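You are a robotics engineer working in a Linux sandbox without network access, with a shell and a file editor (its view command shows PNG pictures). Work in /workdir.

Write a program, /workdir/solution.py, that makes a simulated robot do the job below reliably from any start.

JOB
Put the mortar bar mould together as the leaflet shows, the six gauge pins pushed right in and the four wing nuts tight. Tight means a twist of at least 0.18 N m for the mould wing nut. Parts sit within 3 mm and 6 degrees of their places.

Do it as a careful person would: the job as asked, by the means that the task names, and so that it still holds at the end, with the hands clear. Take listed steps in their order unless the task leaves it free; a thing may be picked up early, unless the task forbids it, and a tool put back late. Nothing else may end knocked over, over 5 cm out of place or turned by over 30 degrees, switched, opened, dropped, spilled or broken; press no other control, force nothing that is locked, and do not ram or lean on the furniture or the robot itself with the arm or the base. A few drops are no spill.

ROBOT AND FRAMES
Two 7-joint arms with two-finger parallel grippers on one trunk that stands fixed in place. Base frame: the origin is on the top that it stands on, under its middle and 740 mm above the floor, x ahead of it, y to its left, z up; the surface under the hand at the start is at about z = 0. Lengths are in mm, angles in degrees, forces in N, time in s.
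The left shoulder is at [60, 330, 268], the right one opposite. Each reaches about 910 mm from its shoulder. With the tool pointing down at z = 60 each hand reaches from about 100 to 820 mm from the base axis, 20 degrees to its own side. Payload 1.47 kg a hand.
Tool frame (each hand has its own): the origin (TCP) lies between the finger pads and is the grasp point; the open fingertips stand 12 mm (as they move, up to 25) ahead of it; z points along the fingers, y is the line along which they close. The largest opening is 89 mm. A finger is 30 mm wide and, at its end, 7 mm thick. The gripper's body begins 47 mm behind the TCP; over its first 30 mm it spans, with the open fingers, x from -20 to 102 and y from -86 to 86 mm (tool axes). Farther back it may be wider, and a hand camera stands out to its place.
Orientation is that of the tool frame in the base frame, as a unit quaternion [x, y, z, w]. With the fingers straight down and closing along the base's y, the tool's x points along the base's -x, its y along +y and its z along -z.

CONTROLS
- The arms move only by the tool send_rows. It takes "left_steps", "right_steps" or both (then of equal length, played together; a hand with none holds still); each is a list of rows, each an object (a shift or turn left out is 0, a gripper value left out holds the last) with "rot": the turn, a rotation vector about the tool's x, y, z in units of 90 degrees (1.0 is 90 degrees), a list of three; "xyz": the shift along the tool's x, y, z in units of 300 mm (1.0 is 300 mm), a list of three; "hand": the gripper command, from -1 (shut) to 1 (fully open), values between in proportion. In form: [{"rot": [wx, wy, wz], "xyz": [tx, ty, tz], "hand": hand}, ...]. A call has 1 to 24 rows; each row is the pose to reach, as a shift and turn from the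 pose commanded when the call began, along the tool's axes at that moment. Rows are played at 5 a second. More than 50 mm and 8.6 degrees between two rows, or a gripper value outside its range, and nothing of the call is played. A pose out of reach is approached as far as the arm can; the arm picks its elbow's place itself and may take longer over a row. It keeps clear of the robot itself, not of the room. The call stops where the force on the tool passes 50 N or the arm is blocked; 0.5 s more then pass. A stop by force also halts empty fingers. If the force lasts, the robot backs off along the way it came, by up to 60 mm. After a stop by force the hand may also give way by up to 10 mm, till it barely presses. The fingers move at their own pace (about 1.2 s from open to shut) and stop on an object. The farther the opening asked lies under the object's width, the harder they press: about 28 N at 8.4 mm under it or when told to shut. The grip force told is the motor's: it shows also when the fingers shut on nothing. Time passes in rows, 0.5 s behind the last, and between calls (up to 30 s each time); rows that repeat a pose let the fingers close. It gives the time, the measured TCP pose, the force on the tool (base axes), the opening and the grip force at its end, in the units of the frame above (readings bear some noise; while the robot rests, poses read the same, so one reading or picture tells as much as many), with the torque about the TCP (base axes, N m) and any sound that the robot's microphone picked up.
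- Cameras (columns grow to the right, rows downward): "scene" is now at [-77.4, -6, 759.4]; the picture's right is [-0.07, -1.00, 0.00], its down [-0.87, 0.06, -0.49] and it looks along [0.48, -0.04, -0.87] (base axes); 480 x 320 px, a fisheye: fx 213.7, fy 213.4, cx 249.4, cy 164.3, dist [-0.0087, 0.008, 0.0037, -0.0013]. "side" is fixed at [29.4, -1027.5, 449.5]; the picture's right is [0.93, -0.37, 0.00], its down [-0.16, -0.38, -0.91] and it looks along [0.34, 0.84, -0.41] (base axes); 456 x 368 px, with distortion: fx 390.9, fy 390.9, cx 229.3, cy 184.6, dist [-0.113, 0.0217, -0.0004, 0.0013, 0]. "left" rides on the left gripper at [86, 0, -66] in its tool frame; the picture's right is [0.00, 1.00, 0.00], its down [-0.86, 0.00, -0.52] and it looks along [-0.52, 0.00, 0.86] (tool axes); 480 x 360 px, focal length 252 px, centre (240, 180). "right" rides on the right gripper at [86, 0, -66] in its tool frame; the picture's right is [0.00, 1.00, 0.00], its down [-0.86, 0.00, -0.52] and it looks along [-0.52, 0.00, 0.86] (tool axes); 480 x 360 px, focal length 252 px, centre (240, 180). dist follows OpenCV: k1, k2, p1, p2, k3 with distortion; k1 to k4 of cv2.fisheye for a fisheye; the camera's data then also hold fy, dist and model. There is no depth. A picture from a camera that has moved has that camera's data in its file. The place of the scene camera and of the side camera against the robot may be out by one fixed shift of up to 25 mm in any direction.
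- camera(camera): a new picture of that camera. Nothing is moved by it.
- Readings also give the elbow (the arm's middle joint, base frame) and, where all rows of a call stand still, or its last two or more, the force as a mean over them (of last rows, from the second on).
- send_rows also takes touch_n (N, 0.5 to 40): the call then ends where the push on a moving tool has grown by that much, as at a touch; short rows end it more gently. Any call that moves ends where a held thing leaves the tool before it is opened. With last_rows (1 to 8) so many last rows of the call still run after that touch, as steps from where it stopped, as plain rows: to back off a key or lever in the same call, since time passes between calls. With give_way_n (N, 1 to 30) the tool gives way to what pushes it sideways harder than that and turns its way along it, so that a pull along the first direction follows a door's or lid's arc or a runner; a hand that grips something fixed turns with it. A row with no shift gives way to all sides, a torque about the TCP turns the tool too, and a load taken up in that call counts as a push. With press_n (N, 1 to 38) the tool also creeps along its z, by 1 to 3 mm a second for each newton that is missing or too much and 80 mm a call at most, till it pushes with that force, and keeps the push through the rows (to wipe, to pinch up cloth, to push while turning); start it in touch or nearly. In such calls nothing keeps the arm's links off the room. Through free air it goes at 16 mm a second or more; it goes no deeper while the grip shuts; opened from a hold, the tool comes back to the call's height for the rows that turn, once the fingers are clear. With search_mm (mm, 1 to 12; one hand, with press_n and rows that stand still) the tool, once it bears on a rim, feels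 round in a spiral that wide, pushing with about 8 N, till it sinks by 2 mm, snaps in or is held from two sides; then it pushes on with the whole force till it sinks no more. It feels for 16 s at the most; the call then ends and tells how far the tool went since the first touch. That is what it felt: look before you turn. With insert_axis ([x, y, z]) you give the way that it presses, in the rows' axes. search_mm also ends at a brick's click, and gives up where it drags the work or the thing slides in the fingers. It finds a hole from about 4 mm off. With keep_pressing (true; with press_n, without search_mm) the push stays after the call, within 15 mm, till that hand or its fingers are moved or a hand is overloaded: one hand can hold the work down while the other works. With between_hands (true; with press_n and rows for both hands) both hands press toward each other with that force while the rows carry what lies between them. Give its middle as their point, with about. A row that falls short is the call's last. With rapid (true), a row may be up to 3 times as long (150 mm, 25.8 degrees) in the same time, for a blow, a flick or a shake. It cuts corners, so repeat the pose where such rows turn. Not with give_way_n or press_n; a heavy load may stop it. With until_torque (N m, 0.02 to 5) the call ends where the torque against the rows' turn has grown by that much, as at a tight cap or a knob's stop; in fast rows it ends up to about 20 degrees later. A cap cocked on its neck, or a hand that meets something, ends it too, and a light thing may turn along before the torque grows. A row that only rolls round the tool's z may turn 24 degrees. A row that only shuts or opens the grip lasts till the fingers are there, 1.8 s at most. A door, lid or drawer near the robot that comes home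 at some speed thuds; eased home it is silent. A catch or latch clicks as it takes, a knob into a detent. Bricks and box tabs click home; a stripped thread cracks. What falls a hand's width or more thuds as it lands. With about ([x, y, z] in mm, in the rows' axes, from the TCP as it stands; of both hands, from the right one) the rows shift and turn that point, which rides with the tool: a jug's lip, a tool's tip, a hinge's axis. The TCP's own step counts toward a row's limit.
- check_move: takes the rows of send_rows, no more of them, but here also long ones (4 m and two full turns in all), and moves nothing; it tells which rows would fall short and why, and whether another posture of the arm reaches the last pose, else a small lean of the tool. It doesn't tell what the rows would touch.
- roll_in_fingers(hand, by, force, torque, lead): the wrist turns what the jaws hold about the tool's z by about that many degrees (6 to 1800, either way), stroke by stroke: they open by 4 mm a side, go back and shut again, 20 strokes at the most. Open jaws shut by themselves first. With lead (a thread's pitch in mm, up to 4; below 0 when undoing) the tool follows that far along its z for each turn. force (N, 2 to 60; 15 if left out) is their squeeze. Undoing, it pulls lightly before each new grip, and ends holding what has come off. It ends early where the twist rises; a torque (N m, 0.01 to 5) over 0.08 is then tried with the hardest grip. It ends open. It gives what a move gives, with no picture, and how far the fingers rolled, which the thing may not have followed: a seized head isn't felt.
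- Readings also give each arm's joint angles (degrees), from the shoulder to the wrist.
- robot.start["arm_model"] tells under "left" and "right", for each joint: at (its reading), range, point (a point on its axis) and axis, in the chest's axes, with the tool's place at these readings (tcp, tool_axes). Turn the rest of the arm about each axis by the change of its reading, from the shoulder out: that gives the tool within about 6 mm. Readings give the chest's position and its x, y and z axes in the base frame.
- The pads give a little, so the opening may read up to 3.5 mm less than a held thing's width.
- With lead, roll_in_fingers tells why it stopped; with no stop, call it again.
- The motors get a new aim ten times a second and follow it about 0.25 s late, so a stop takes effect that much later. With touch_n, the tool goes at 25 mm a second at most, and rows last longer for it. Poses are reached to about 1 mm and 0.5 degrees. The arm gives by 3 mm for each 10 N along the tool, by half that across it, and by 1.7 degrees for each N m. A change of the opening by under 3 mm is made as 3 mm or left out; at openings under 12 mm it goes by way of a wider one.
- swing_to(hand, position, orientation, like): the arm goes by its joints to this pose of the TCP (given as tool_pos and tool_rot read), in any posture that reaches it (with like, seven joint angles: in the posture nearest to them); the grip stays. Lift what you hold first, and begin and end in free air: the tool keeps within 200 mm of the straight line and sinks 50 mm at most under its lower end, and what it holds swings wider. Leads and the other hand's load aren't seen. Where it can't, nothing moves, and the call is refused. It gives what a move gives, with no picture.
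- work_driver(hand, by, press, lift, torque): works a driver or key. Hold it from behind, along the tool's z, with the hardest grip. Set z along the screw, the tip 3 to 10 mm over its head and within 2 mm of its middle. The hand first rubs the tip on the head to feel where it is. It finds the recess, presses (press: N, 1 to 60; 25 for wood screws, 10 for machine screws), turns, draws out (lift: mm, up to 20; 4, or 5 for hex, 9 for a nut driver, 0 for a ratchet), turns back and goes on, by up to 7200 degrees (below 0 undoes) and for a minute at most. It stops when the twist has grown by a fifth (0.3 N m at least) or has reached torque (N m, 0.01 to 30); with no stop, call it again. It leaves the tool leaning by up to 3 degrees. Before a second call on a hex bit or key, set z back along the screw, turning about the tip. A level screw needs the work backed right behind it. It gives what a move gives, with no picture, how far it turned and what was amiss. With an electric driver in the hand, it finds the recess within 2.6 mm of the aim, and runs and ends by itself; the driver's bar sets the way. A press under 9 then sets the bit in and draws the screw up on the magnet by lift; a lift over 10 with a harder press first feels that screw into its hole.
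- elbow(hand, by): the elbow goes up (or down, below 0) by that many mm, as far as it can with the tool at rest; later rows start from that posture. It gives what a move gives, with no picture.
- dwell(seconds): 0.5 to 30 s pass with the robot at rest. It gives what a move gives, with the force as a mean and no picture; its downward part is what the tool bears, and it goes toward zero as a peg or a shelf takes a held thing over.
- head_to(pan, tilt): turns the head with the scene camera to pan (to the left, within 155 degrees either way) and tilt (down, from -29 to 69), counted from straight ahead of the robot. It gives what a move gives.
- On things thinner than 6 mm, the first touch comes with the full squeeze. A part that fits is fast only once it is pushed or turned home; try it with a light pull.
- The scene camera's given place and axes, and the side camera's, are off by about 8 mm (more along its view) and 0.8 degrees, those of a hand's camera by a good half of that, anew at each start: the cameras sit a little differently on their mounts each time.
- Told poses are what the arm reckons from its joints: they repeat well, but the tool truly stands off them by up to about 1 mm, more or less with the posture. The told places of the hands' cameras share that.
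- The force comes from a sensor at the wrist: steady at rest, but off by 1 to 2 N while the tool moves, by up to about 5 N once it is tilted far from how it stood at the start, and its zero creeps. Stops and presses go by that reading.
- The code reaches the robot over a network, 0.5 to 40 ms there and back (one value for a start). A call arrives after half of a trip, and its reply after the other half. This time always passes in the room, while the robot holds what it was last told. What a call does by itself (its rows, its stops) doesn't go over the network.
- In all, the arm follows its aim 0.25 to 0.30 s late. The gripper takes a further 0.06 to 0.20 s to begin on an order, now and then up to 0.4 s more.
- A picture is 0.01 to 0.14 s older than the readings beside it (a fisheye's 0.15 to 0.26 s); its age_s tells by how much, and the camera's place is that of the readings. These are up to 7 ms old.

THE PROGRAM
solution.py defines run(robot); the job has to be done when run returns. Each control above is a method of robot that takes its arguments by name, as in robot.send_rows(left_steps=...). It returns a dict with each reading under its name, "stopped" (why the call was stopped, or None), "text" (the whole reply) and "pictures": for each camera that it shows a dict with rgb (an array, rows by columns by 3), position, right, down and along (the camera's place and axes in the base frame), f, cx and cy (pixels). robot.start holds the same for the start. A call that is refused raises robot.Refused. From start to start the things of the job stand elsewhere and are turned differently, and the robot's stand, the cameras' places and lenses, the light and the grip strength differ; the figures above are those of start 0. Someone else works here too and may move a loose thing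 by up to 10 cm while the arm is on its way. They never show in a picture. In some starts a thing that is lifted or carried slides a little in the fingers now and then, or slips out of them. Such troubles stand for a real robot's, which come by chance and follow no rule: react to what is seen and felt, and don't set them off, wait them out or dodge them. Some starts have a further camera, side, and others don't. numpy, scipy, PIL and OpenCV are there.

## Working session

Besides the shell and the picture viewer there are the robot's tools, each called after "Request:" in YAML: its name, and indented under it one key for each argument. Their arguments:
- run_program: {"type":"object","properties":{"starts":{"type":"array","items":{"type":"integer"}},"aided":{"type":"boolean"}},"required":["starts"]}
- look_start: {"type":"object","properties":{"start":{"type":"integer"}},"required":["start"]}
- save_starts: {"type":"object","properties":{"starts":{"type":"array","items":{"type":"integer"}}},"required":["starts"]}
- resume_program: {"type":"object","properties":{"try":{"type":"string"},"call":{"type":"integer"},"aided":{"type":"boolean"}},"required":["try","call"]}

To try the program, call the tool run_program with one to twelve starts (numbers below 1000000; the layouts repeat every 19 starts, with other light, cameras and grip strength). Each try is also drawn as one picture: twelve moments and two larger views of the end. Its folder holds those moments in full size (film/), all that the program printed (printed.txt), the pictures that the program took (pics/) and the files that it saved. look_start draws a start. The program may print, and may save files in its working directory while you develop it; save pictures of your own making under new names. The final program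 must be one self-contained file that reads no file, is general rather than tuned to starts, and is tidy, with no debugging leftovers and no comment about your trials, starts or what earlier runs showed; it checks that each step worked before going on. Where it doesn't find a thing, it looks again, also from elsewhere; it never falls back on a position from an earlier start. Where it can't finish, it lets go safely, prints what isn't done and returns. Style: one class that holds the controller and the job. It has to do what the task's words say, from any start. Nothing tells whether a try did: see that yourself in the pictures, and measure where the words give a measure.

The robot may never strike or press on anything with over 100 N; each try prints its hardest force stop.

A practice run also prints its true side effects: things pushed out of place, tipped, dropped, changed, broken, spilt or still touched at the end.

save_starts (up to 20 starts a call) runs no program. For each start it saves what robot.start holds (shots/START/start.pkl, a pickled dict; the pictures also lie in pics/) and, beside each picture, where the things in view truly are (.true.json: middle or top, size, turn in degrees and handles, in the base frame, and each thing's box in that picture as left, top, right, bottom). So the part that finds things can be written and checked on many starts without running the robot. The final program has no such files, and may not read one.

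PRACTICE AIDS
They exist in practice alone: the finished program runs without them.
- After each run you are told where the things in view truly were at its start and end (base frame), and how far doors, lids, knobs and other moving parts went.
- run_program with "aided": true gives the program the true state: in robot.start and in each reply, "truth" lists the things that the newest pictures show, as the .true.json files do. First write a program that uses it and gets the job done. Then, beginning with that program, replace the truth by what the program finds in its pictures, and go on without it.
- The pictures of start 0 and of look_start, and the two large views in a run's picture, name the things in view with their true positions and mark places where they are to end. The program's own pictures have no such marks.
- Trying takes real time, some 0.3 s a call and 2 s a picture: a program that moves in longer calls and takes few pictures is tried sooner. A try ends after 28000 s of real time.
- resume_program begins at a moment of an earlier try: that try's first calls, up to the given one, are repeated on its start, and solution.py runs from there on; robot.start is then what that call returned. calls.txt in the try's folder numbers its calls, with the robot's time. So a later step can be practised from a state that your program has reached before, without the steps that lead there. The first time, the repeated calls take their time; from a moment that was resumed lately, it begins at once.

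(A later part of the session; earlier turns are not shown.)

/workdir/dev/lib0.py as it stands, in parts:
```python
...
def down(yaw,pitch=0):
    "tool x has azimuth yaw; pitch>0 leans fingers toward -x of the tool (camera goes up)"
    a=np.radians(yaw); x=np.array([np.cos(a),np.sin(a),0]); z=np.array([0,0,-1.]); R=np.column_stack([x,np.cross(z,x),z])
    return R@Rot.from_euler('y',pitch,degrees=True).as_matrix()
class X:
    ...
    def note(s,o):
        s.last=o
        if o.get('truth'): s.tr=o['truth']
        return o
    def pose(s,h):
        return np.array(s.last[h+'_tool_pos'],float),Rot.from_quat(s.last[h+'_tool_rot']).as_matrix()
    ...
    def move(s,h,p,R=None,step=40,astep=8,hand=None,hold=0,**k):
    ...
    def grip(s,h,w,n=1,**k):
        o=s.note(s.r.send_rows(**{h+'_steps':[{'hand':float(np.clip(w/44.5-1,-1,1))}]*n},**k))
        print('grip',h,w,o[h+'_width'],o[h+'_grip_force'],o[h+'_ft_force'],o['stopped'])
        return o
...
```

```bash
cd /workdir; cat dev/f_find.py dev/dbg.py dev/lib0.py dev/sheet.py dev/t1.py
```

```text
# ---------------------------------------------------------------- finding things in pictures

def make_view(picture, correction=np.eye(4)):
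    axes = np.column_stack([picture['right'], picture['down'], picture['along']])
    told = frame(picture['position'], Rotation.from_matrix(axes).as_matrix())
    image = cv2.GaussianBlur(picture['rgb'].astype(np.float32), (0, 0), 0.6)
    logs = np.log(image + 8)
    return Bag(image=image, told=told, camera=told @ correction, tool=told @ inv(CAMERA_MOUNT),
               f=np.array([picture['f'], picture.get('fy', picture['f'])]), dist=picture.get('dist'),
               centre=np.array([picture['cx'], picture['cy']]) - 0.5, free=np.ones(image.shape[:2], np.float32),
               warm=logs[..., 0] - logs[..., 2], green=logs[..., 1] - logs[..., 0], light=logs.mean(axis=2))


def cover(view, corners, mask=None, value=0.0):
    """Paint over the outline of a convex body, given by its corners."""
    local = carry(inv(view.camera), corners)
    front, behind = local[local[:, 2] >= 10], local[local[:, 2] < 10]
    cuts = [a + (b - a) * (a[2] - 10) / (a[2] - b[2]) for a in front for b in behind]
    if len(front):
        pixels = project(view, np.vstack([front] + cuts), np.eye(4))
        hull = cv2.convexHull(np.clip(pixels * 8, -3e5, 3e5).astype(np.int32))
        cv2.fillConvexPoly(view.free if mask is None else mask, hull, value, shift=3)


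def cover_spheres(view, spheres):
    cube = box_corners((-1, 1, -1, 1, -1, 1))
    ball = np.vstack([cube * 0.62, np.eye(3) * 1.07, np.eye(3) * -1.07])
    for sphere in spheres:
        if carry(inv(view.camera), sphere[:3])[2] > 0.3 * sphere[3]:
            cover(view, sphere[:3] + ball * sphere[3])


def plane_grid(x_range, y_range, step, z=0.0):
    x, y = np.meshgrid(np.arange(*x_range, step), np.arange(*y_range, step), indexing='ij')
    return np.dstack([x, y, np.full(x.shape, z)]).astype(float)


def read(view, channel, points):
    """A channel's values at places in the room, and whether the picture shows these places."""
    pixels = project(view, points)
    shown = sample(view.free, pixels, cv2.BORDER_CONSTANT) > 0.99
    return sample(channel, pixels), shown & (carry(inv(view.camera), points)[..., 2] > 10)


def edge_evidence(view, pixels, along, blur=1.0):
    """0 to 1: whether the picture has an edge of that direction at these pixels."""
    cache = vars(view).setdefault('tensors', {})
    if blur not in cache:
        gx, gy = (cv2.Scharr(view.image, cv2.CV_32F, i, 1 - i) / 32 for i in (1, 0))
        tensor = np.dstack([(gx * gx).mean(axis=2), (gx * gy).mean(axis=2), (gy * gy).mean(axis=2)])
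        cache[blur] = cv2.GaussianBlur(tensor, (0, 0), blur)
    j = sample(cache[blur], pixels)
    u, v = along[..., 0], along[..., 1]
    across = np.sqrt(np.maximum(j[..., 0] * v * v - 2 * j[..., 1] * u * v + j[..., 2] * u * u, 0))
    lengthwise = np.sqrt(np.maximum(j[..., 0] * u * u + 2 * j[..., 1] * u * v + j[..., 2] * v * v, 0))
    strength = np.maximum(across - 1.3 * lengthwise - 0.5, 0)
    return strength / (strength + 3)


def edge_scores(view, points, tangents, locals_, blur):
    """The edge evidence of the same samples under many frames, as seen from the camera."""
    turned = np.swapaxes(locals_[:, :3, :3], 1, 2)
    placed = points @ turned + locals_[:, None, :3, 3]
    pixels = project(view, placed, np.eye(4))
    along = unit(project(view, placed + tangents @ turned, np.eye(4)) - pixels)
    return edge_evidence(view, pixels, along, blur), pixels


def find_bench(view):
    """From the head camera: the base roughly, and the bench top as a frame with its half sizes."""
    step = 6.0
    grid = plane_grid((-700, 1400), (-1300, 1300), step)
    (green, shown), (warm, _), (light, _) = (read(view, c, grid) for c in (view.green, view.warm, view.light))
    shown &= light > np.log(22)
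    near = shown & (np.hypot(grid[..., 0] - 330, grid[..., 1]) < 420)
    is_green = ndimage.binary_opening(shown & (green > np.median(green[near]) + 0.2), iterations=5)
    labels, count = ndimage.label(is_green)
    patches = [grid[labels == i + 1] for i in range(count)]
    patches = [p for p in patches if 0.3 < len(p) * step ** 2 / (204 * 216) < 1.4 and np.hypot(*p.mean(0)[:2]) < 800]
    if not patches:
        return None
    patch = max(patches, key=lambda p: min(len(p), 1200) - 0.5 * np.hypot(*p.mean(0)[:2]))
    (x, y), _, yaw = cv2.minAreaRect(patch[:, :2].astype(np.float32))
    ring = shown & (np.abs(np.hypot(grid[..., 0] - x, grid[..., 1] - y) - 200) < 40)
    warm, green, light = (c - np.median(c[ring]) for c in (warm, green, light))
    like = (np.abs(warm) < 0.11) & (np.abs(green) < 0.06) & (light > -0.4)
    votes = np.where(shown, np.where(like | is_green, 1.0, -1.0), -0.02).astype(np.float32)
    span = plane_grid((-1300, 1300), (-1300, 1300), 10.0)
    best = None
    for angle in np.arange(0, 90, 1.5):
        cells = (carry(flat(x, y, angle), span)[..., :2] - grid[0, 0, :2]) / step
        turned = sample(votes + 0.3, cells[..., ::-1], cv2.BORDER_CONSTANT) - 0.3
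        bounds = [[110, 150], [110, 150]]
        for axis in (0, 1, 0, 1):
            strip = np.take(turned, range(*bounds[1 - axis]), axis=1 - axis).sum(axis=1 - axis)
            total = np.concatenate([[0], np.cumsum(strip)])
            bounds[axis] = [total[:125].argmin(), 135 + total[135:].argmax()]
        gain = total[bounds[1][1]] - total[bounds[1][0]]
        if best is None or gain > best[0]:
            best = gain, angle, np.array(bounds) * 10.0 - 1305
    _, angle, bounds = best
    return Bag(base=flat(x, y, yaw), pose=flat(x, y, angle) @ shift(*bounds.mean(axis=1)),
               half=(bounds[:, 1] - bounds[:, 0]) / 2)


def find_leaflet(views, bench):
    """The leaflet's foot (x away from its reader) by its dark figures, and how well it matches."""
    up, side = np.meshgrid(np.arange(8, 300, 14.0), np.arange(-203, 210, 14.0), indexing='ij')
    dark = (np.abs(side + 128) < 50) & (np.abs(up - 62) < 52)
    for y, x, wide, high in ((24, 62, 75, 46), (150, 185, 50, 28), (48, 188, 30, 18), (-55, 190, 38, 24)):
        dark |= np.abs(side - y) / wide + np.abs(up - x) / high < 1
    points = carry(turn(y=-60), np.column_stack([up.ravel(), side.ravel(), np.zeros(up.size)]))
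    model = -dark.ravel().astype(float)
    smooth = [cv2.GaussianBlur(np.exp(view.light), (0, 0), 1.5) for view in views]

    def match(poses):
        places = points @ np.swapaxes(poses[:, :3, :3], 1, 2) + poses[:, None, :3, 3]
        total = 0
        for view, channel in zip(views, smooth):
            value, shown = read(view, channel, places)
            count = np.maximum(shown.sum(axis=1, keepdims=True), 1)
            a, b = ((c - (c * shown).sum(axis=1, keepdims=True) / count) * shown for c in (value, model))
            total += (a * b).sum(1) / np.sqrt(((a * a).sum(1) + 1) * ((b * b).sum(1) + 15))
        return total / len(views)

    poses = []
    for k in range(4):
        deep, wide = bench.half[k % 2], bench.half[1 - k % 2]
        poses += [bench.pose @ turn(z=90 * k) @ flat(deep - back, y, 0)
                  for back in range(140, 300, 22) for y in np.arange(180 - wide, wide - 180, 22)]
    poses = np.array(poses)
    best = poses[match(poses).argmax()]
    for size in (16, 8, 4):
        poses = np.array([best @ flat(size * i, size * j, size * k / 4)
                          for i, j, k in itertools.product((-1, 0, 1), repeat=3)])
        best = poses[match(poses).argmax()]
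    return best, float(match(best[None])[0])


def fit_flat(view, kind, pose, blockers=(), spread=(6, 6, 6, 0.5), reaches=(4, 3, 2, 1.5)):
    """Fit a thing that rests on the bench: shift, turn about the upright, and a little height."""
    pivot = shift(*(pose[:3, 3] if kind == 'base' else middle(kind, pose)))
    blockers = [planes @ view.camera for planes in blockers]

    def place(x):
        return pivot @ flat(*x) @ inv(pivot) @ pose

    result = fit(lambda x: [(view, SHAPES[kind], inv(view.camera) @ place(x), blockers, False)], spread, reaches)
    result.kind, result.pose = kind, place(result.x)
    return result


def bar_marks(view, kind, pose, blockers):
    """How well a bar's ends, its length, its colour and (for a plate) its grooves show where they should."""
    local = inv(view.camera) @ pose
    edges = seen_edges(view, SHAPES[kind], local, [planes @ view.camera for planes in blockers])
    found, contrast = find_edges(view, edges, 2)
    good = (np.abs(found) < 0.9) * np.clip((contrast - 1.5) / 4, 0, 1)
    length = HALF[kind][0]
    x, z = edges.points[:, 0], edges.points[:, 2]
    ends = [good[s * x > length - 0.5] for s in (1, -1)]
    line = carry(pose, [(v, -1.5 * (kind == 'plate'), BAR_HEIGHT) for v in np.linspace(-0.8, 0.8, 17) * length])
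    warm, shown = read(view, view.warm, line)
    if shown.mean() < 0.5 or min(len(ends[0]), len(ends[1])) < 3 or (z > 39).sum() < 40:
        return None
    grey = np.mean(np.clip((view.bench_warm - warm[shown]) / 0.15, 0, 1))
    return Bag(grey=float(grey), edges=float(good.mean()), ends=float(min(e.mean() for e in ends)))


def groove_side(view, pose):
    """Above 0 if a plate's grooves are on its +y side, below 0 if on the other."""
    contrast = []
    for side in (1, -1):
        grooves = [(x + d, side * 4.7, BAR_HEIGHT) for x in GROOVES for d in (-2.5, 2.5)]
        lands = [(x + 4.2 * d, side * 4.7, BAR_HEIGHT) for x in GROOVES for d in (-2.5, 2.5)]
        (a, shown), (b, also) = (read(view, view.image, carry(pose, p)) for p in (grooves, lands))
        both = shown & also
        contrast.append(np.linalg.norm((a - b)[both].mean(axis=0)) if both.any() else 0.0)
    return (contrast[0] - contrast[1]) / (sum(contrast) + 6)


def find_bars(view, blockers=(), around=None):
    """Upright walls and end plates: every long straight edge is tried as a bar's top edge."""
    grey = np.clip(np.exp(view.light) - 8 + 60 * (view.warm - view.bench_warm), 0, 255)
    detector = cv2.createLineSegmentDetector(cv2.LSD_REFINE_STD, 0.8, 0.6, 1.2)
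    channels = (grey, view.image[..., 2], np.clip(150 + 300 * (view.warm - view.bench_warm), 0, 255))
    segments = [detector.detect(c.astype(np.uint8))[0] for c in channels]
    segments = np.vstack([np.zeros((0, 1, 4))] + [s for s in segments if s is not None]).reshape(-1, 2, 2)
    segments = segments[sample(view.open, segments.mean(axis=1)) > 0.5]
    guesses = []
    for a, b in on_plane(view, segments, BAR_HEIGHT):
        span = np.linalg.norm(b - a)
        if not 30 < span < 230 or (around is not None and np.linalg.norm((a + b)[:2] / 2 - around[:2]) > 230):
            continue
        line = flat(*(a + b)[:2] / 2, np.degrees(np.arctan2(b[1] - a[1], b[0] - a[0])))
        for (kind, (length, half)), side in itertools.product(HALF.items(), (1, -1)):
            slack = max(length - span / 2, 0) + 6
            poses = np.array([line @ shift(x, side * half) for x in np.arange(-slack, slack, 3.0)])
            guesses.append((kind,) + rate_bars(view, kind, poses))
    tried, bars = [], []
    for kind, merit, pose in sorted(guesses, key=lambda g: -g[1])[:60]:
        if merit < 0.2 or any(k == kind and gap(p, pose) < 5 for k, p in tried) or len(tried) > 20:
            continue
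        tried.append((kind, pose))
        bar = fit_flat(view, kind, pose, blockers, spread=(4, 4, 3, 0.3), reaches=(3, 2, 1.5))
        bar.side = groove_side(view, bar.pose) if kind == 'plate' else 1.0
        if kind == 'plate':
            bar = Bag(**{**vars(fit_flat(view, kind, bar.pose @ turn(z=180 * (bar.side < 0)), blockers,
                                         spread=(2, 2, 1, 0.3), reaches=(2, 1.5))), 'side': abs(bar.side)})
        bar.marks = bar_marks(view, kind, bar.pose, blockers)
        if bar.marks:
            bar.merit = (bar.marks.edges + bar.marks.ends) / 2 * bar.marks.grey
            bars.append(bar)
    kept = []
    for bar in sorted(bars, key=lambda b: -b.merit):
        overlaps = any(np.all(np.abs(carry(inv(k.pose), bar.pose[:3, 3])[:2]) < (120, 30)) for k in kept)
        if bar.merit > 0.4 and not overlaps:
            kept.append(bar)
    return kept


def rate_bars(view, kind, poses):
    """The best of some guesses at a bar, by the edges and the greyness of its top and by its foot."""
    length, half = HALF[kind]
    xs = np.linspace(-0.95, 0.95, 12) * length
    near = np.sign(carry(inv(poses[0]), view.camera[:3, 3])[1]) * half
    sides = [(x, y, z) for y, z in ((half, BAR_HEIGHT), (-half, BAR_HEIGHT), (near, 0)) for x in xs]
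    ends = [(s * length, y * half, BAR_HEIGHT) for s in (1, -1) for y in (-0.4, 0, 0.4)]
    tangents = np.array([(1, 0, 0)] * len(sides) + [(0, 1, 0)] * len(ends), float)
    evidence, _ = edge_scores(view, np.array(sides + ends), tangents, inv(view.camera) @ poses, 1.0)
    top = np.array([(x, -0.2 * half, BAR_HEIGHT) for x in xs]) @ np.swapaxes(poses[:, :3, :3], 1, 2)
    pixels = project(view, top + poses[:, None, :3, 3])
    grey = np.clip((view.bench_warm - sample(view.warm, pixels)) / 0.15, 0, 1)
    grey *= sample(view.open, pixels, cv2.BORDER_CONSTANT)
    merit = grey.mean(axis=1) * (0.65 * evidence[:, :len(sides)].mean(1) + 0.35 * evidence[:, len(sides):].mean(1))
    return float(merit.max()), poses[merit.argmax()]


def silhouette(view, pieces, pose, corner, size, zoom):
    canvas = np.zeros((size[1] * zoom, size[0] * zoom), np.uint8)
    for piece in pieces:
        pixels = (project(view, carry(pose, piece)) - corner + 0.5) * zoom - 0.5
        cv2.fillConvexPoly(canvas, cv2.convexHull((pixels * 16).astype(np.int32)), 255, shift=4)
    return cv2.resize(canvas, tuple(size), interpolation=cv2.INTER_AREA) / 255.0


def brass_map(view):
    return np.clip((view.warm - view.bench_warm - 0.14) / 0.24, 0, 1)


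def brass_match(view, kind, pose, brass, corner):
    """How well a pin or nut at pose explains a patch of the brass map, and the shift (px) that would help."""
    size, body = brass.shape[::-1], SHAPES[kind]
    window = np.s_[corner[1]:corner[1] + size[1], corner[0]:corner[0] + size[0]]
    drawn = silhouette(view, body.brass, pose, corner, size, 3) * view.free[window]
    merit = np.minimum(drawn, brass).sum() / max(np.maximum(drawn, brass).sum(), 1)
    if kind == 'pin':
        shaft = carry(pose, [(x, y, 0.5) for x in (8, 12, 16, 20) for y in (-1, 1)])
        warm, shown = read(view, view.warm, shaft)
        shown &= ~hidden(shaft, view.camera[:3, 3], placed_solids(body, pose)[:1])
        grey = np.clip((view.bench_warm - warm[shown]) / 0.15, 0, 1)
        merit += 0.3 * (grey.sum() + 0.5) / (len(grey) + 1) - 0.17
    if drawn.sum() < 3:
        return 0.0, np.zeros(2)
    return merit, (np.array(ndimage.center_of_mass(brass)) - ndimage.center_of_mass(drawn))[::-1]


def find_brass(view, blockers=(), around=None):
    """Pins, standing nuts and lying nuts on the bench, told apart by their outlines."""
    brass = brass_map(view) * view.open
    labels, _ = ndimage.label(ndimage.binary_dilation(brass > 0.5, iterations=2))
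    things = []
    for i, box in enumerate(ndimage.find_objects(labels)):
        pixel = np.array(ndimage.center_of_mass(brass[box] * (labels[box] == i + 1)))[::-1]
        pixel += (box[1].start, box[0].start)
        spot = on_plane(view, pixel, 8.0)
        scale = view.f[0] / carry(inv(view.camera), spot)[2]
        area = (brass[box] * (labels[box] == i + 1)).sum() / scale ** 2
        if not 70 < area < 900 or scale < 0.4 or (around is not None and np.linalg.norm((spot - around)[:2]) > 150):
            continue
        low = np.maximum(pixel - 34 * scale, 0).astype(int)
        window = np.s_[low[1]:int(pixel[1] + 34 * scale), low[0]:int(pixel[0] + 34 * scale)]
        own = labels[window] == i + 1
        patch = np.maximum(brass[window] * own, ndimage.binary_fill_holes(own & (brass[window] > 0.5)) * 0.9)
        options = []
        for kind, rest, yaws in (('pin', shift(x=8) @ PIN_LYING, 360), ('nut', NUT_LYING, 360), ('nut', np.eye(4), 180)):
            rated = []
            for yaw in range(0, yaws, 15):
                pose = flat(spot[0], spot[1], yaw) @ rest
                pose = shift(*(on_plane(view, pixel + brass_match(view, kind, pose, patch, low)[1], 8.0) - spot)) @ pose
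                rated.append((brass_match(view, kind, pose, patch, low)[0], pose))
            for merit, pose in sorted(rated, key=lambda r: -r[0])[:2]:
                options.append(Bag(kind=kind, pose=pose, merit=merit))
        lead = max(option.merit for option in options)
        fitted = []
        for option in options:
            if option.merit > lead - 0.12:
                thing = fit_flat(view, option.kind, option.pose, blockers, (2, 2, 10, 0.3), (2.5, 2, 1.5))
                thing.merit = brass_match(view, thing.kind, thing.pose, patch, low)[0] + 0.2 * (thing.score - 0.7)
                fitted.append(thing)
        thing = max(fitted, key=lambda t: t.merit)
        thing.whole = bool(np.all(view.open[window][ndimage.binary_dilation(own)] > 0.5)) and \
            min(box[0].start, box[1].start, brass.shape[0] - box[0].stop, brass.shape[1] - box[1].stop) > 0
        if thing.merit > 0.4:
            things.append(thing)
    return things

import pickle,sys,glob,os
sys.path.insert(0,'/workdir/dev')
from sheet import sheet
for f in ['a_geom','b_shape','c_fit','d_arm','e_parts','f_find']: exec(open(f'/workdir/dev/{f}.py').read())
np.set_printoptions(precision=2,suppress=True,linewidth=200)
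NOM=shift(86.1,0,-65.5)@turn(y=-31.12)@turn(z=90)
def mkview(p,corr=np.eye(4)):
    cam=frame(p['position'],Rotation.from_matrix(np.column_stack([p['right'],p['down'],p['along']])).as_matrix())
    img=cv2.GaussianBlur(p['rgb'].astype(np.float32),(0,0),0.6)
    return Bag(rgb=p['rgb'],image=img,told=cam,camera=cam@corr,f=np.array([p['f'],p.get('fy',p['f'])]),centre=np.array([p['cx'],p['cy']])-0.5,dist=p.get('dist'),free=np.ones(img.shape[:2],np.float32))
def draw(items,scale=2,crop=None):
    ims={}
    for view,body,local,bl,own in items:
        if id(view) not in ims: ims[id(view)]=cv2.resize(view.rgb,None,fx=scale,fy=scale,interpolation=cv2.INTER_CUBIC)
        im=ims[id(view)]; e=seen_edges(view,body,local,bl,own)
        for p in (e.pixels+.5)*scale-.5: cv2.circle(im,(int(round(p[0])),int(round(p[1]))),0 if scale<3 else 1,(255,0,0),-1)
    return list(ims.values())
def sideproj(p,P):
    R=np.array([p['right'],p['down'],p['along']]); q=(P.reshape(-1,3)-p['position'])@R.T
    K=np.array([[p['f'],0,p['cx']-.5],[0,p['fy'],p['cy']-.5],[0,0,1]])
    return cv2.projectPoints(q,np.zeros(3),np.zeros(3),K,np.array(p['dist']))[0].reshape(P.shape[:-1]+(2,))
S=lambda s:pickle.load(open(f'/workdir/shots/{s}/start.pkl','rb'))
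def robot_spheres(st,h):
    arm=arm_from(st['arm_model'][h],frame(st['chest position'],np.array(st['chest axes']).T)); q=np.array([st[h+'_joint angles']])
    hs=hand_spheres(st[h+'_width']); return np.vstack([np.column_stack([link_spheres(arm,q)[0],arm.radii]),np.column_stack([carry(tool_frames(arm,q)[0],hs[:,:3]),hs[:,3]])])
import numpy as np, pickle, time
from scipy.spatial.transform import Rotation as Rot
CAM=np.array([86.,0,-66]); 
def unit(v):
    v=np.asarray(v,float); return v/np.linalg.norm(v)
def down(yaw,pitch=0):
    "tool x has azimuth yaw; pitch>0 leans fingers toward -x of the tool (camera goes up)"
    a=np.radians(yaw); x=np.array([np.cos(a),np.sin(a),0]); z=np.array([0,0,-1.]); R=np.column_stack([x,np.cross(z,x),z])
    return R@Rot.from_euler('y',pitch,degrees=True).as_matrix()
class X:
    def __init__(s,robot):
        s.r=robot; s.last=robot.start; s.log=[]; s.truth={}
        s.note(robot.start)
    def note(s,o):
        s.last=o
        if o.get('truth'): s.tr=o['truth']
        return o
    def pose(s,h):
        return np.array(s.last[h+'_tool_pos'],float),Rot.from_quat(s.last[h+'_tool_rot']).as_matrix()
    def rows(s,h,poses,hand=None,**k):
        p0,R0=s.pose(h); rows=[]
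        for p,R in poses:
            row={'xyz':list(map(float,R0.T@(p-p0)/300)),'rot':list(map(float,Rot.from_matrix(R0.T@R).as_rotvec(degrees=True)/90))}
            if hand is not None: row['hand']=hand
            rows.append(row)
        o=s.note(s.r.send_rows(**{h+'_steps':rows},**k))
        return o
    def move(s,h,p,R=None,step=40,astep=8,hand=None,hold=0,**k):
        p=np.asarray(p,float)
        while True:
            p0,R0=s.pose(h)
            if R is None: R=R0
            w=Rot.from_matrix(R0.T@R).as_rotvec()
            n=max(1,int(np.ceil(max(np.linalg.norm(p-p0)/step,np.degrees(np.linalg.norm(w))/astep))))
            m=min(n,24-hold)
            ps=[(p0+(p-p0)*i/n,R0@Rot.from_rotvec(w*i/n).as_matrix()) for i in range(1,m+1)]
            o=s.rows(h,ps+[ps[-1]]*hold,hand,**k)
            if m==n or o['stopped']: break
        p1,R1=s.pose(h)
        print('move',h,np.round(p,1),'err',np.round(p1-p,1),np.round(Rot.from_matrix(R1@R.T).as_rotvec(degrees=True),2),'F',o[h+'_ft_force'],'w',o[h+'_width'],o['stopped'] or '',list(o.get('pictures',{})))
        return o
    def swing(s,h,p,R,**k):
        try: o=s.note(s.r.swing_to(hand=h,position=list(map(float,p)),orientation=list(map(float,Rot.from_matrix(R).as_quat())),**k))
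        except s.r.Refused as e:
            print('refused',e); return None
        print('swing',h,o[h+'_tool_pos'],o[h+'_joint angles'],o['stopped'])
        return o
    def grip(s,h,w,n=1,**k):
        o=s.note(s.r.send_rows(**{h+'_steps':[{'hand':float(np.clip(w/44.5-1,-1,1))}]*n},**k))
        print('grip',h,w,o[h+'_width'],o[h+'_grip_force'],o[h+'_ft_force'],o['stopped'])
        return o
    def pic(s,c,name):
        o=s.r.camera(camera=c); p=o['pictures'][c]
        s.log.append((name,c,p,{k:v for k,v in s.last.items() if k not in('pictures','text','arm_model')},o.get('truth')))
        pickle.dump(s.log,open('log.pkl','wb'))
        return p
import sys,pickle,numpy as np,cv2
from PIL import Image
def sheet(ims,out,cols=3,scale=1,labels=None):
    ims=[cv2.resize(np.ascontiguousarray(i),None,fx=scale,fy=scale,interpolation=cv2.INTER_CUBIC) for i in ims]
    H=max(i.shape[0] for i in ims);W=max(i.shape[1] for i in ims)
    rows=(len(ims)+cols-1)//cols
    S=np.zeros((rows*H,cols*W,3),np.uint8)
    for k,i in enumerate(ims):
        if i.ndim==2: i=np.dstack([i]*3)
        i=i.copy()
        if labels: cv2.putText(i,str(labels[k]),(3,14),0,0.5,(255,0,0),1)
        S[k//cols*H:k//cols*H+i.shape[0],k%cols*W:k%cols*W+i.shape[1]]=i
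    Image.fromarray(S).save(out)
if __name__=='__main__':
    L=pickle.load(open(sys.argv[1]+'/log.pkl','rb'))
    idx=eval(sys.argv[2]) if len(sys.argv)>2 and sys.argv[2]!='all' else range(len(L))
    sheet([L[i][2]['rgb'] for i in idx],'/workdir/pics/s.png',int(sys.argv[3]) if len(sys.argv)>3 else 3,float(sys.argv[4]) if len(sys.argv)>4 else 1,[f'{i} {L[i][0]}' for i in idx])
from dbg import *
import time
ims=[]
for s in range(19):
    st=S(s); v=make_view(st['pictures']['scene'])
    for h in('left','right'): cover_spheres(v,robot_spheres(st,h)+[0,0,0,8])
    t=time.time(); b=find_bench(v); t1=time.time()
    lf,m=find_leaflet([v],b)
    print(s,b.base[:2,3],b.pose[:2,3],round(heading(b.pose),1),b.half,'leaf',(inv(lf)@b.pose)[:2,3],round(wrap(heading(lf)-heading(b.pose),90),1),round(m,2),round(t1-t,1),round(time.time()-t1,1))
    im=st['pictures']['scene']['rgb'].copy()
    for a,c in loop(lift(rect(-b.half[0],b.half[0],-b.half[1],b.half[1]),0,b.pose))+loop(lift(rect(0,300,-210,210),0,lf@turn(y=-60))):
        cv2.polylines(im,[project(v,np.linspace(a,c,20)).astype(np.int32)],False,(255,0,0))
    ims.append(im)
sheet(ims,'/workdir/pics/s.png',5,.62)
```

```bash
cd /workdir; head -60 sum.txt; cat dev/e1.py dev/e2.py dev/e3.py; ls runs/*; cat shots/0/pics/000_scene.true.json | head -c 2500
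```

```text
== start 0 ['scene', 'right', 'left', 'side'] [385.6, 67.5, 302.7] [377.7, -266.4, 349.1] [-0.1, -0.1, 268.0]
   end plate [135.0, -508.0, 20.0] [12.0, 200.0, 40.0] 166.0 0 
   end plate [260.0, 227.0, 20.0] [12.0, 200.0, 40.0] -12.0 0 
   gauge pin [295.0, -392.0, 7.0] [40.0, 16.0, 14.0] 110.0 0 
   gauge pin [326.0, 273.0, 7.0] [40.0, 16.0, 14.0] -171.0 0 
   gauge pin [408.0, 101.0, 7.0] [40.0, 16.0, 14.0] -147.0 0 
   gauge pin [471.0, 72.0, 7.0] [40.0, 16.0, 14.0] -44.0 0 
   gauge pin [476.0, -349.0, 7.0] [40.0, 16.0, 14.0] 177.0 0 
   gauge pin [484.0, -285.0, 7.0] [40.0, 16.0, 14.0] -114.0 0 
   mould base [313.0, -81.0, 33.0] [204.0, 216.0, 65.0] 82.0 0 
   mould wall [123.0, 64.0, 20.0] [165.0, 10.0, 40.0] 114.0 0 
   mould wall [258.0, -277.0, 20.0] [165.0, 10.0, 40.0] -16.0 0 
   mould wall [325.0, -512.0, 20.0] [165.0, 10.0, 40.0] 71.0 0 
   mould wall [579.0, 220.0, 20.0] [165.0, 10.0, 40.0] 80.0 0 
   mould wing nut [421.0, 162.0, 11.0] [36.0, 12.0, 21.0] -93.0 0 
   mould wing nut [478.0, -64.0, 6.0] [36.0, 12.0, 21.0] -139.0 90 
   mould wing nut [489.0, -218.0, 6.0] [36.0, 12.0, 21.0] 91.0 90 
== start 1 ['scene', 'right', 'left', 'side'] [342.4, 190.1, 351.0] [665.5, -330.1, 216.5] [0.0, 0.0, 267.9]
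   end plate [205.0, -205.0, 20.0] [12.0, 200.0, 40.0] 92.0 0 
   end plate [463.0, -189.0, 20.0] [12.0, 200.0, 40.0] -92.0 0 
   gauge pin [153.0, 52.0, 7.0] [40.0, 16.0, 14.0] -8.0 0 
   gauge pin [246.0, 176.0, 7.0] [40.0, 16.0, 14.0] 80.0 0 
   gauge pin [285.0, -18.0, 7.0] [40.0, 16.0, 14.0] -19.0 0 
   gauge pin [599.0, 118.0, 7.0] [40.0, 16.0, 14.0] 42.0 0 
   gauge pin [642.0, -38.0, 7.0] [40.0, 16.0, 14.0] 155.0 0 
   gauge pin [754.0, 103.0, 7.0] [40.0, 16.0, 14.0] -179.0 0 
   mould base [453.0, 46.0, 33.0] [204.0, 216.0, 65.0] 90.0 0 
   mould wall [93.0, 41.0, 20.0] [165.0, 10.0, 40.0] 97.0 0 
   mould wall [206.0, -142.0, 20.0] [165.0, 10.0, 40.0] 176.0 0 
   mould wall [753.0, -198.0, 20.0] [165.0, 10.0, 40.0] -163.0 0 
   mould wall [868.0, -57.0, 20.0] [165.0, 10.0, 40.0] 175.0 0 
   mould wing nut [251.0, 119.0, 6.0] [36.0, 12.0, 21.0] 132.0 90 
   mould wing nut [324.0, 187.0, 6.0] [36.0, 12.0, 21.0] -179.0 90 
   mould wing nut [672.0, 131.0, 11.0] [36.0, 12.0, 21.0] -37.0 0 
== start 2 ['scene', 'right', 'left', 'side'] [383.0, 80.0, 322.1] [402.5, -292.4, 280.5] [0.1, -0.0, 268.1]
   end plate [238.0, 269.0, 20.0] [12.0, 200.0, 40.0] 28.0 0 
   end plate [282.0, -258.0, 20.0] [12.0, 200.0, 40.0] 94.0 0 
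   gauge pin [164.0, -430.0, 7.0] [40.0, 16.0, 14.0] -69.0 0 
   gauge pin [325.0, 137.0, 7.0] [40.0, 16.0, 14.0] 84.0 0 
   gauge pin [343.0, 232.0, 7.0] [40.0, 16.0, 14.0] -110.0 0 
   gauge pin [417.0, -258.0, 7.0] [40.0, 16.0, 14.0] 64.0 0 
   gauge pin [433.0, -342.0, 7.0] [40.0, 16.0, 14.0] 74.0 0 
   gauge pin [466.0, 204.0, 7.0] [40.0, 16.0, 14.0] -107.0 0 
   mould base [301.0, -62.0, 33.0] [204.0, 216.0, 65.0] 13.0 0 
   mould wall [88.0, 93.0, 20.0] [165.0, 10.0, 40.0] 81.0 0 
   mould wall [119.0, -156.0, 20.0] [165.0, 10.0, 40.0] 86.0 0 
   mould wall [532.0, -460.0, 20.0] [165.0, 10.0, 40.0] 1.0 0 
   mould wall [585.0, 200.0, 20.0] [165.0, 10.0, 40.0] -19.0 0 
   mould wing nut [461.0, -92.0, 11.0] [36.0, 12.0, 21.0] -114.0 0 
   mould wing nut [467.0, -200.0, 6.0] [36.0, 12.0, 21.0] 1.0 90 
   mould wing nut [480.0, 87.0, 6.0] [36.0, 12.0, 21.0] 160.0 90 
== start 3 ['scene', 'right', 'left', 'side'] [394.7, 241.3, 337.8] [372.2, -121.5, 320.4] [-0.0, -0.1, 267.8]
   end plate [241.0, 177.0, 20.0] [12.0, 200.0, 40.0] 70.0 0 
   end plate [394.0, -178.0, 20.0] [12.0, 200.0, 40.0] 82.0 0 
   gauge pin [369.0, -239.0, 7.0] [40.0, 16.0, 14.0] -170.0 0 
   gauge pin [388.0, -324.0, 7.0] [40.0, 16.0, 14.0] -147.0 0 
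   gauge pin [403.0, 228.0, 7.0] [40.0, 16.0, 14.0] -125.0 0 
   gauge pin [404.0, 178.0, 7.0] [40.0, 16.0, 14.0] 9.0 0 
   gauge pin [471.0, -235.0, 7.0] [40.0, 16.0, 14.0] 95.0 0 
   gauge pin [511.0, 281.0, 7.0] [40.0, 16.0, 14.0] -148.0 0 
def run(robot):
    x=X(robot)
    print(robot.start['truth'][:2]); print([a for a in dir(robot) if not a.startswith('_')])
    t=time.time()
    o=x.move('right',[300,-400,300]); print(o['text']); print(o.keys(),time.time()-t)
    t=time.time()
    o=robot.camera(camera='left'); print(o['text'],o.keys(),time.time()-t)
    x.move('left',[350,-60,200]); x.pic('left','base')
    x.move('left',[380,-60,300],down(180,-35)); x.pic('left','leaf')
    x.move('left',[420,-60,330],down(180,-35)); x.pic('left','leaf')
    x.move('left',[350,-60,200],down(180))
    x.move('left',[350,-80,100]); x.pic('left','base')
    x.move('left',[400,120,100]); x.pic('left','nut')
    x.move('left',[421,162,40]); x.pic('left','nut')
    x.move('left',[408,101,30]); x.pic('left','pin')
    x.move('left',[408,101,100]);
    x.move('left',[260,227,100],down(168)); x.pic('left','plate')
    x.move('left',[240,227,65],down(168)); x.pic('left','plate')
    x.move('left',[240,227,165],down(168));
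    x.swing('left',[270,227,165],down(-12)); x.pic('left','plate')
    x.move('left',[280,227,65],down(-12)); x.pic('left','plate')
    x.move('left',[280,227,165],down(-12));
    x.move('left',[478,-64,165],down(-12)); 
    x.move('left',[478,-64,40],down(-12)); x.pic('left','nut')
    x.move('left',[478,-64,140],down(-12));
    o=robot.check_move(left_steps=[{'xyz':[0,0,0],'rot':[0,0,2.2]}]); print(o)
def run(robot):
    x=X(robot); T=time.time()
    x.move('right',[300,-450,300])
    h='left'
    x.move(h,[380,280,100])
    for d in [(0,0,0),(0,0,0),(.3,0,0),(.3,0,0),(.3,0,0),(-.3,0,0),(-.3,0,0),(-.3,0,0),(0,.5,0),(0,.5,0),(0,-1,0),(0,0,.5),(0,0,.5),(0,0,-1),(3,0,0),(-3,0,0),(10,0,0),(-10,0,0),(0,0,30),(0,0,-30),(0,0,30),(0,0,-30)]:
        p0,R0=x.pose(h); o=x.rows(h,[(p0+np.array(d),R0)]); p1,R1=x.pose(h)
        print('small',d,np.round(p1-p0,1),np.round(Rot.from_matrix(R1@R0.T).as_rotvec(degrees=True),2),o['t'],round(time.time()-T,1))
    o=x.note(robot.dwell(seconds=2)); print(o['left_tool_pos'],p1)
    x.move(h,[420,330,50],down(180))
    for w in (89,60,40,25,14,0):
        x.grip(h,w); x.pic(h,'fing%d'%w)
        o=x.move(h,[420,330,5],step=3,touch_n=3); print('touch',w,o['left_width'],o['left_tool_pos'],o['left_ft_force'],o['stopped'],o['t'],round(time.time()-T,1))
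        x.move(h,[420,330,50])
    x.grip(h,89)
    x.move(h,[350,0,200])
    c=np.array([313,-81,10.])
    for yaw,pitch,d in [(180,0,200),(135,10,170),(90,20,200),(45,0,150),(0,0,200),(0,0,120),(-45,20,200),(-90,0,170),(-90,-15,250)]:
        R=down(yaw,pitch); look=R@np.array([-.52,0,.856]); cam=c-look*(d+90); p=cam-R@CAM
        az=np.degrees(np.arctan2(p[1]-330,p[0]-60)); j7=(az-yaw+180)%360-180
        if x.swing(h,p,R,like=[-az,10,0,100,0,90,-j7]): x.pic(h,'cal')
        print(x.last['t'],round(time.time()-T,1))
    x.move(h,[300,330,300])
    p=robot.camera(camera='scene')
    x.note(robot.head_to(pan=0,tilt=69)); x.pic('scene','scene')
    x.note(robot.head_to(pan=60,tilt=50)); x.pic('scene','scene')
def run(robot):
    x=X(robot); T=time.time()
    h='left'
    x.move(h,[400,130,60]); x.pic(h,'s')
    for d in [(0,0,0),(.3,0,0),(.3,0,0),(.3,0,0),(.3,0,0),(-.3,0,0),(-.3,0,0),(-.3,0,0),(-.3,0,0),(0,.4,0),(0,.4,0),(0,.4,0),(0,-.4,0),(0,-.4,0),(0,-.4,0),(0,5,0),(0,-5,0),(0,-5,0),(0,5,0),(5,0,0),(-5,0,0),(-5,0,0),(5,0,0)]:
        p0,R0=x.pose(h); o=x.rows(h,[(p0+np.array(d),R0)]); x.pic(h,str(d))
    x.note(robot.dwell(seconds=2)); x.pic(h,'dwell')
runs/002_start0:
calls.txt
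film
film.png
log.pkl
pics
printed.txt
solution.py

runs/003_start0:
calls.txt
film
film.png
log.pkl
pics
printed.txt
solution.py

runs/004_start0:
calls.txt
film
film.png
log.pkl
pics
printed.txt
solution.py
{"time_s": 0.0, "things": [{"name": "mould base", "centre": [313.0, -81.0, 33.0], "size": [204.0, 216.0, 65.0], "yaw": 82.0, "tilt": 0, "foot_top_z": [0.0, 65.0], "box": [231, 144, 284, 197]}, {"name": "end plate", "centre": [260.0, 227.0, 20.0], "size": [12.0, 200.0, 40.0], "yaw": -12.0, "tilt": 0, "foot_top_z": [0.0, 40.0], "box": [160, 180, 209, 193]}, {"name": "gauge pin", "centre": [326.0, 273.0, 7.0], "size": [40.0, 16.0, 14.0], "yaw": -171.0, "tilt": 0, "foot_top_z": [0.0, 14.0]}, {"name": "gauge pin", "centre": [471.0, 72.0, 7.0], "size": [40.0, 16.0, 14.0], "yaw": -44.0, "tilt": 0, "foot_top_z": [0.0, 14.0]}, {"name": "gauge pin", "centre": [408.0, 101.0, 7.0], "size": [40.0, 16.0, 14.0], "yaw": -147.0, "tilt": 0, "foot_top_z": [0.0, 14.0]}, {"name": "mould wall", "centre": [123.0, 64.0, 20.0], "size": [165.0, 10.0, 40.0], "yaw": 114.0, "tilt": 0, "foot_top_z": [0.0, 40.0], "box": [203, 205, 244, 230]}, {"name": "mould wall", "centre": [579.0, 220.0, 20.0], "size": [165.0, 10.0, 40.0], "yaw": 80.0, "tilt": 0, "foot_top_z": [0.0, 40.0], "box": [174, 121, 208, 130]}, {"name": "end plate", "centre": [135.0, -508.0, 20.0], "size": [12.0, 200.0, 40.0], "yaw": 166.0, "tilt": 0, "foot_top_z": [0.0, 40.0]}, {"name": "gauge pin", "centre": [295.0, -392.0, 7.0], "size": [40.0, 16.0, 14.0], "yaw": 110.0, "tilt": 0, "foot_top_z": [0.0, 14.0]}, {"name": "gauge pin", "centre": [484.0, -285.0, 7.0], "size": [40.0, 16.0, 14.0], "yaw": -114.0, "tilt": 0, "foot_top_z": [0.0, 14.0]}, {"name": "gauge pin", "centre": [476.0, -349.0, 7.0], "size": [40.0, 16.0, 14.0], "yaw": 177.0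, "tilt": 0, "foot_top_z": [0.0, 14.0]}, {"name": "mould wall", "centre": [325.0, -512.0, 20.0], "size": [165.0, 10.0, 40.0], "yaw": 71.0, "tilt": 0, "foot_top_z": [0.0, 40.0], "box": [335, 153, 371, 168]}, {"name": "mould wall", "centre": [258.0, -277.0, 20.0], "size": [165.0, 10.0, 40.0], "yaw": -16.0, "tilt": 0, "foot_top_z": [0.0, 40.0], "box": [304, 159, 312, 199]}, {"name": "mould wing nut", "centre": [478.0, -64.0, 6.0], "size": [36.0, 12.0, 21.0], "yaw": -139.0, "tilt": 90, "foot_top_z": [0.0, 12.0]}, {"name": "mould wing nut", "centre": [421.0, 162.0, 11.0], "size": [36.0, 12.0, 21.0], "yaw": -93.0, "tilt": 0, "foot_top_z": [0.0, 21.0]}, {"name": "mould wing nut", "centre": [489.0, -218.0, 6.0], "size": [36.0, 12.0, 21.0], "yaw": 91.0, "tilt": 90, "foot_top_z": [0.0, 12.0]}]}
```

View /workdir/start0/pics/000_scene.png

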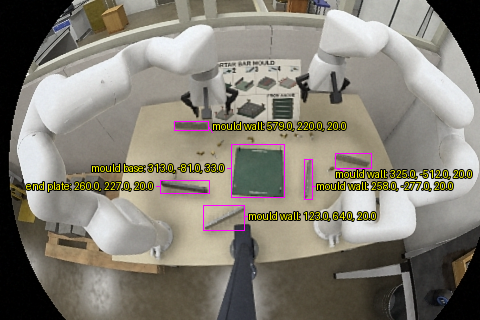

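View /workdir/start0/pics/000_side.png

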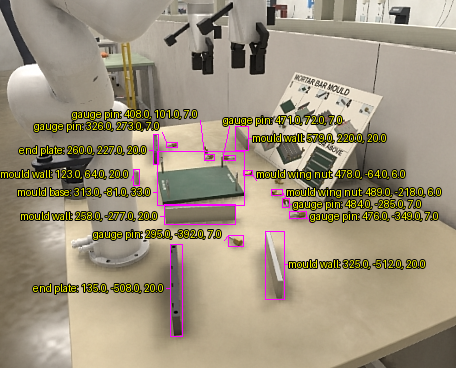

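```bash
cd /workdir; cat > dev/e4.py <<'E'
def tr(x,name,near):
    L=[t for t in x.tr if name in t['name']]
    if not L: return None
    t=min(L,key=lambda t:np.hypot(t['centre'][0]-near[0],t['centre'][1]-near[1])); return {k:v for k,v in t.items() if k not in('box','name','size')}
def pic(x,h,name,what,near):
    x.pic(h,name); x.tr=x.log[-1][4] or x.tr; print('TRUTH',name,tr(x,what,near))
def roll(x,h,deg,**k):
    n=int(np.ceil(abs(deg)/23))
    o=x.note(x.r.send_rows(**{h+'_steps':[{'rot':[0,0,deg*(i+1)/n/90]} for i in range(n)]},**k))
    print('roll',deg,o['t'],o[h+'_tool_pos'],'J7',o[h+'_joint angles'][6],'F',o[h+'_ft_force'],'T',o[h+'_wrist_torque'],o[h+'_width'],o['stopped'] or '')
    return o
def run(robot):
    x=X(robot); T=time.time(); h='left'
    x.move('right',[300,-450,300])
    x.move(h,[421,162,150],down(87),hand=-0.1); print(x.last['left_joint angles'])
    x.move(h,[421,162,60]); pic(x,h,'pre','nut',(421,162))
    x.move(h,[421,162,28],step=10)
    x.grip(h,0)
    x.move(h,[421,162,130]); pic(x,h,'held','nut',(421,162)); print(x.last['left_ft_force'])
    S=np.array([415.1,-8.5])
    x.move(h,[*S,100],down(87)); pic(x,h,'over','nut',S)
    x.move(h,[*S,85],step=2,touch_n=3); pic(x,h,'on','nut',S)
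    print(x.last['text'])
    for i in range(8):
        o=roll(x,h,180,press_n=4)
        if i==0: print(o['text'])
        pic(x,h,'turned','nut',S)
        x.grip(h,46); roll(x,h,-180); x.grip(h,0)
        print(round(time.time()-T,1))
    x.grip(h,46); p,R=x.pose(h); x.move(h,p+[0,0,50]); pic(x,h,'end','nut',S)
E
cat dev/lib0.py dev/e4.py > solution.py
```

```text
(no output)
```

Request:
run_program:
  starts: [0]
  aided: true

```text
start 0: the program ran to its end; ended at 90 s after 57 calls; force stops 0; side effects: none; picture: runs/005_start0/film.png
truly, at the start (base frame, mm): mould base middle [313.0, -81.0, 33.0], turned 82.0 degrees; end plate middle [260.0, 227.0, 20.0], turned -12.0 degrees; gauge pin middle [326.0, 273.0, 7.0], turned -171.0 degrees; gauge pin middle [471.0, 72.0, 7.0], turned -44.0 degrees; gauge pin middle [408.0, 101.0, 7.0], turned -147.0 degrees; mould wall middle [123.0, 64.0, 20.0], turned 114.0 degrees; mould wall middle [579.0, 220.0, 20.0], turned 80.0 degrees; end plate middle [135.0, -508.0, 20.0], turned 166.0 degrees; gauge pin middle [295.0, -392.0, 7.0], turned 110.0 degrees; gauge pin middle [484.0, -285.0, 7.0], turned -114.0 degrees; gauge pin middle [476.0, -349.0, 7.0], turned 177.0 degrees; mould wall middle [325.0, -512.0, 20.0], turned 71.0 degrees; mould wall middle [258.0, -277.0, 20.0], turned -16.0 degrees; mould wing nut middle [478.0, -64.0, 6.0], turned -139.0 degrees; mould wing nut middle [421.0, 162.0, 11.0], turned -93.0 degrees; mould wing nut middle [489.0, -218.0, 6.0], turned 91.0 degrees
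truly, at the end (base frame, mm): mould base middle [311.0, -78.0, 33.0], turned 84.0 degrees; end plate middle [260.0, 227.0, 20.0], turned -12.0 degrees; gauge pin middle [326.0, 273.0, 7.0], turned -171.0 degrees; gauge pin middle [471.0, 72.0, 7.0], turned -44.0 degrees; gauge pin middle [408.0, 101.0, 7.0], turned -147.0 degrees; mould wall middle [123.0, 64.0, 20.0], turned 114.0 degrees; mould wall middle [579.0, 220.0, 20.0], turned 80.0 degrees; end plate middle [135.0, -508.0, 20.0], turned 166.0 degrees; gauge pin middle [295.0, -392.0, 7.0], turned 110.0 degrees; gauge pin middle [484.0, -285.0, 7.0], turned -114.0 degrees; gauge pin middle [476.0, -349.0, 7.0], turned 177.0 degrees; mould wall middle [325.0, -512.0, 20.0], turned 71.0 degrees; mould wall middle [258.0, -277.0, 20.0], turned -16.0 degrees; mould wing nut middle [478.0, -64.0, 6.0], turned -139.0 degrees; mould wing nut middle [489.0, -218.0, 6.0], turned 91.0 degrees; mould wing nut middle [532.0, -156.0, 6.0], turned 75.0 degrees
0 19.7 [-0.2, 0.2, -0.1] None
42.1
roll 180 41.1 [424.1, 1.9, 85.0] J7 -13.2 F [15.4, -3.2, 2.4] T [-0.03, -0.35, 0.16] 0.0 
TRUTH turned {'centre': [478.0, -64.0, 6.0], 'yaw': -139.0, 'tilt': 90, 'foot_top_z': [0.0, 12.0]}
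grip left 46 46.1 0.0 [-0.1, -0.2, -0.2] None
roll -180 45.3 [415.5, 1.0, 81.8] J7 164.9 F [0.0, -0.3, 0.2] T [0.04, -0.03, 0.0] 46.1 
grip left 0 5.6 27.4 [-2.5, 1.4, 0.9] None
53.1
roll 180 49.4 [410.1, -4.8, 81.6] J7 -13.8 F [-8.5, -8.5, 7.1] T [-0.23, 0.1, -0.01] 5.6 
TRUTH turned {'centre': [478.0, -64.0, 6.0], 'yaw': -139.0, 'tilt': 90, 'foot_top_z': [0.0, 12.0]}
grip left 46 46.1 0.1 [-0.4, 0.0, 0.3] None
roll -180 53.3 [415.2, 0.5, 77.4] J7 162.6 F [0.1, 0.3, 0.0] T [-0.04, -0.02, 0.0] 46.1 
grip left 0 5.6 27.5 [-6.3, 2.3, 1.3] None
64.0
roll 180 57.2 [410.3, -3.9, 76.1] J7 -14.6 F [-7.4, -7.6, 5.9] T [-0.15, 0.09, -0.02] 5.6 
TRUTH turned {'centre': [478.0, -64.0, 6.0], 'yaw': -139.0, 'tilt': 90, 'foot_top_z': [0.0, 12.0]}
grip left 46 46.1 0.2 [-0.5, -0.3, 0.3] None
roll -180 61.4 [414.7, 0.8, 72.1] J7 159.6 F [0.0, -0.1, 0.0] T [0.02, -0.02, 0.0] 46.1 
grip left 0 6.0 27.7 [-5.7, 2.0, 1.2] None
75.3
roll 180 65.7 [410.2, -3.4, 70.8] J7 -15.1 F [-7.4, -5.5, 6.3] T [-0.11, 0.1, 0.05] 6.0 
TRUTH turned {'centre': [478.0, -64.0, 6.0], 'yaw': -139.0, 'tilt': 90, 'foot_top_z': [0.0, 12.0]}
grip left 46 46.1 0.1 [-0.3, -0.2, 0.0] None
roll -180 69.7 [414.6, 0.8, 67.2] J7 157.3 F [0.2, 0.0, 0.0] T [0.01, 0.02, 0.0] 46.1 
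grip left 0 6.0 27.6 [-5.2, 1.9, 1.0] None
85.5
roll 180 73.6 [410.2, -3.6, 66.7] J7 -15.9 F [-7.6, -4.6, 6.2] T [-0.1, 0.09, 0.05] 6.0 
TRUTH turned {'centre': [478.0, -64.0, 6.0], 'yaw': -139.0, 'tilt': 90, 'foot_top_z': [0.0, 12.0]}
grip left 46 46.1 0.0 [-0.1, -0.2, 0.0] None
roll -180 77.6 [414.8, 0.7, 62.5] J7 154.9 F [0.0, 0.3, 0.1] T [-0.04, -0.01, 0.01] 46.1 
grip left 0 6.0 27.8 [-6.2, 1.8, 1.6] None
95.6
roll 180 81.5 [410.6, -2.9, 61.7] J7 -16.3 F [-8.2, -3.5, 5.3] T [-0.05, 0.09, 0.04] 6.0 
TRUTH turned {'centre': [478.0, -64.0, 6.0], 'yaw': -139.0, 'tilt': 90, 'foot_top_z': [0.0, 12.0]}
grip left 46 46.1 0.1 [-0.3, -0.2, 0.2] None
roll -180 85.7 [415.2, 1.2, 58.5] J7 153.4 F [0.0, 0.1, 0.0] T [0.0, -0.02, 0.0] 46.1 
grip left 0 6.0 27.4 [-5.9, 2.4, 1.1] None
106.0
grip left 46 46.1 0.1 [-0.1, 0.2, -0.1] None
move left [411.4   1.7 107.4] err [ 2.6 -0.4  1.3] [-0.11 -0.23  0.09] F [-0.2, 0.1, 0.0] w 46.1  []
TRUTH end {'centre': [478.0, -64.0, 6.0], 'yaw': -139.0, 'tilt': 90, 'foot_top_z': [0.0, 12.0]}
```

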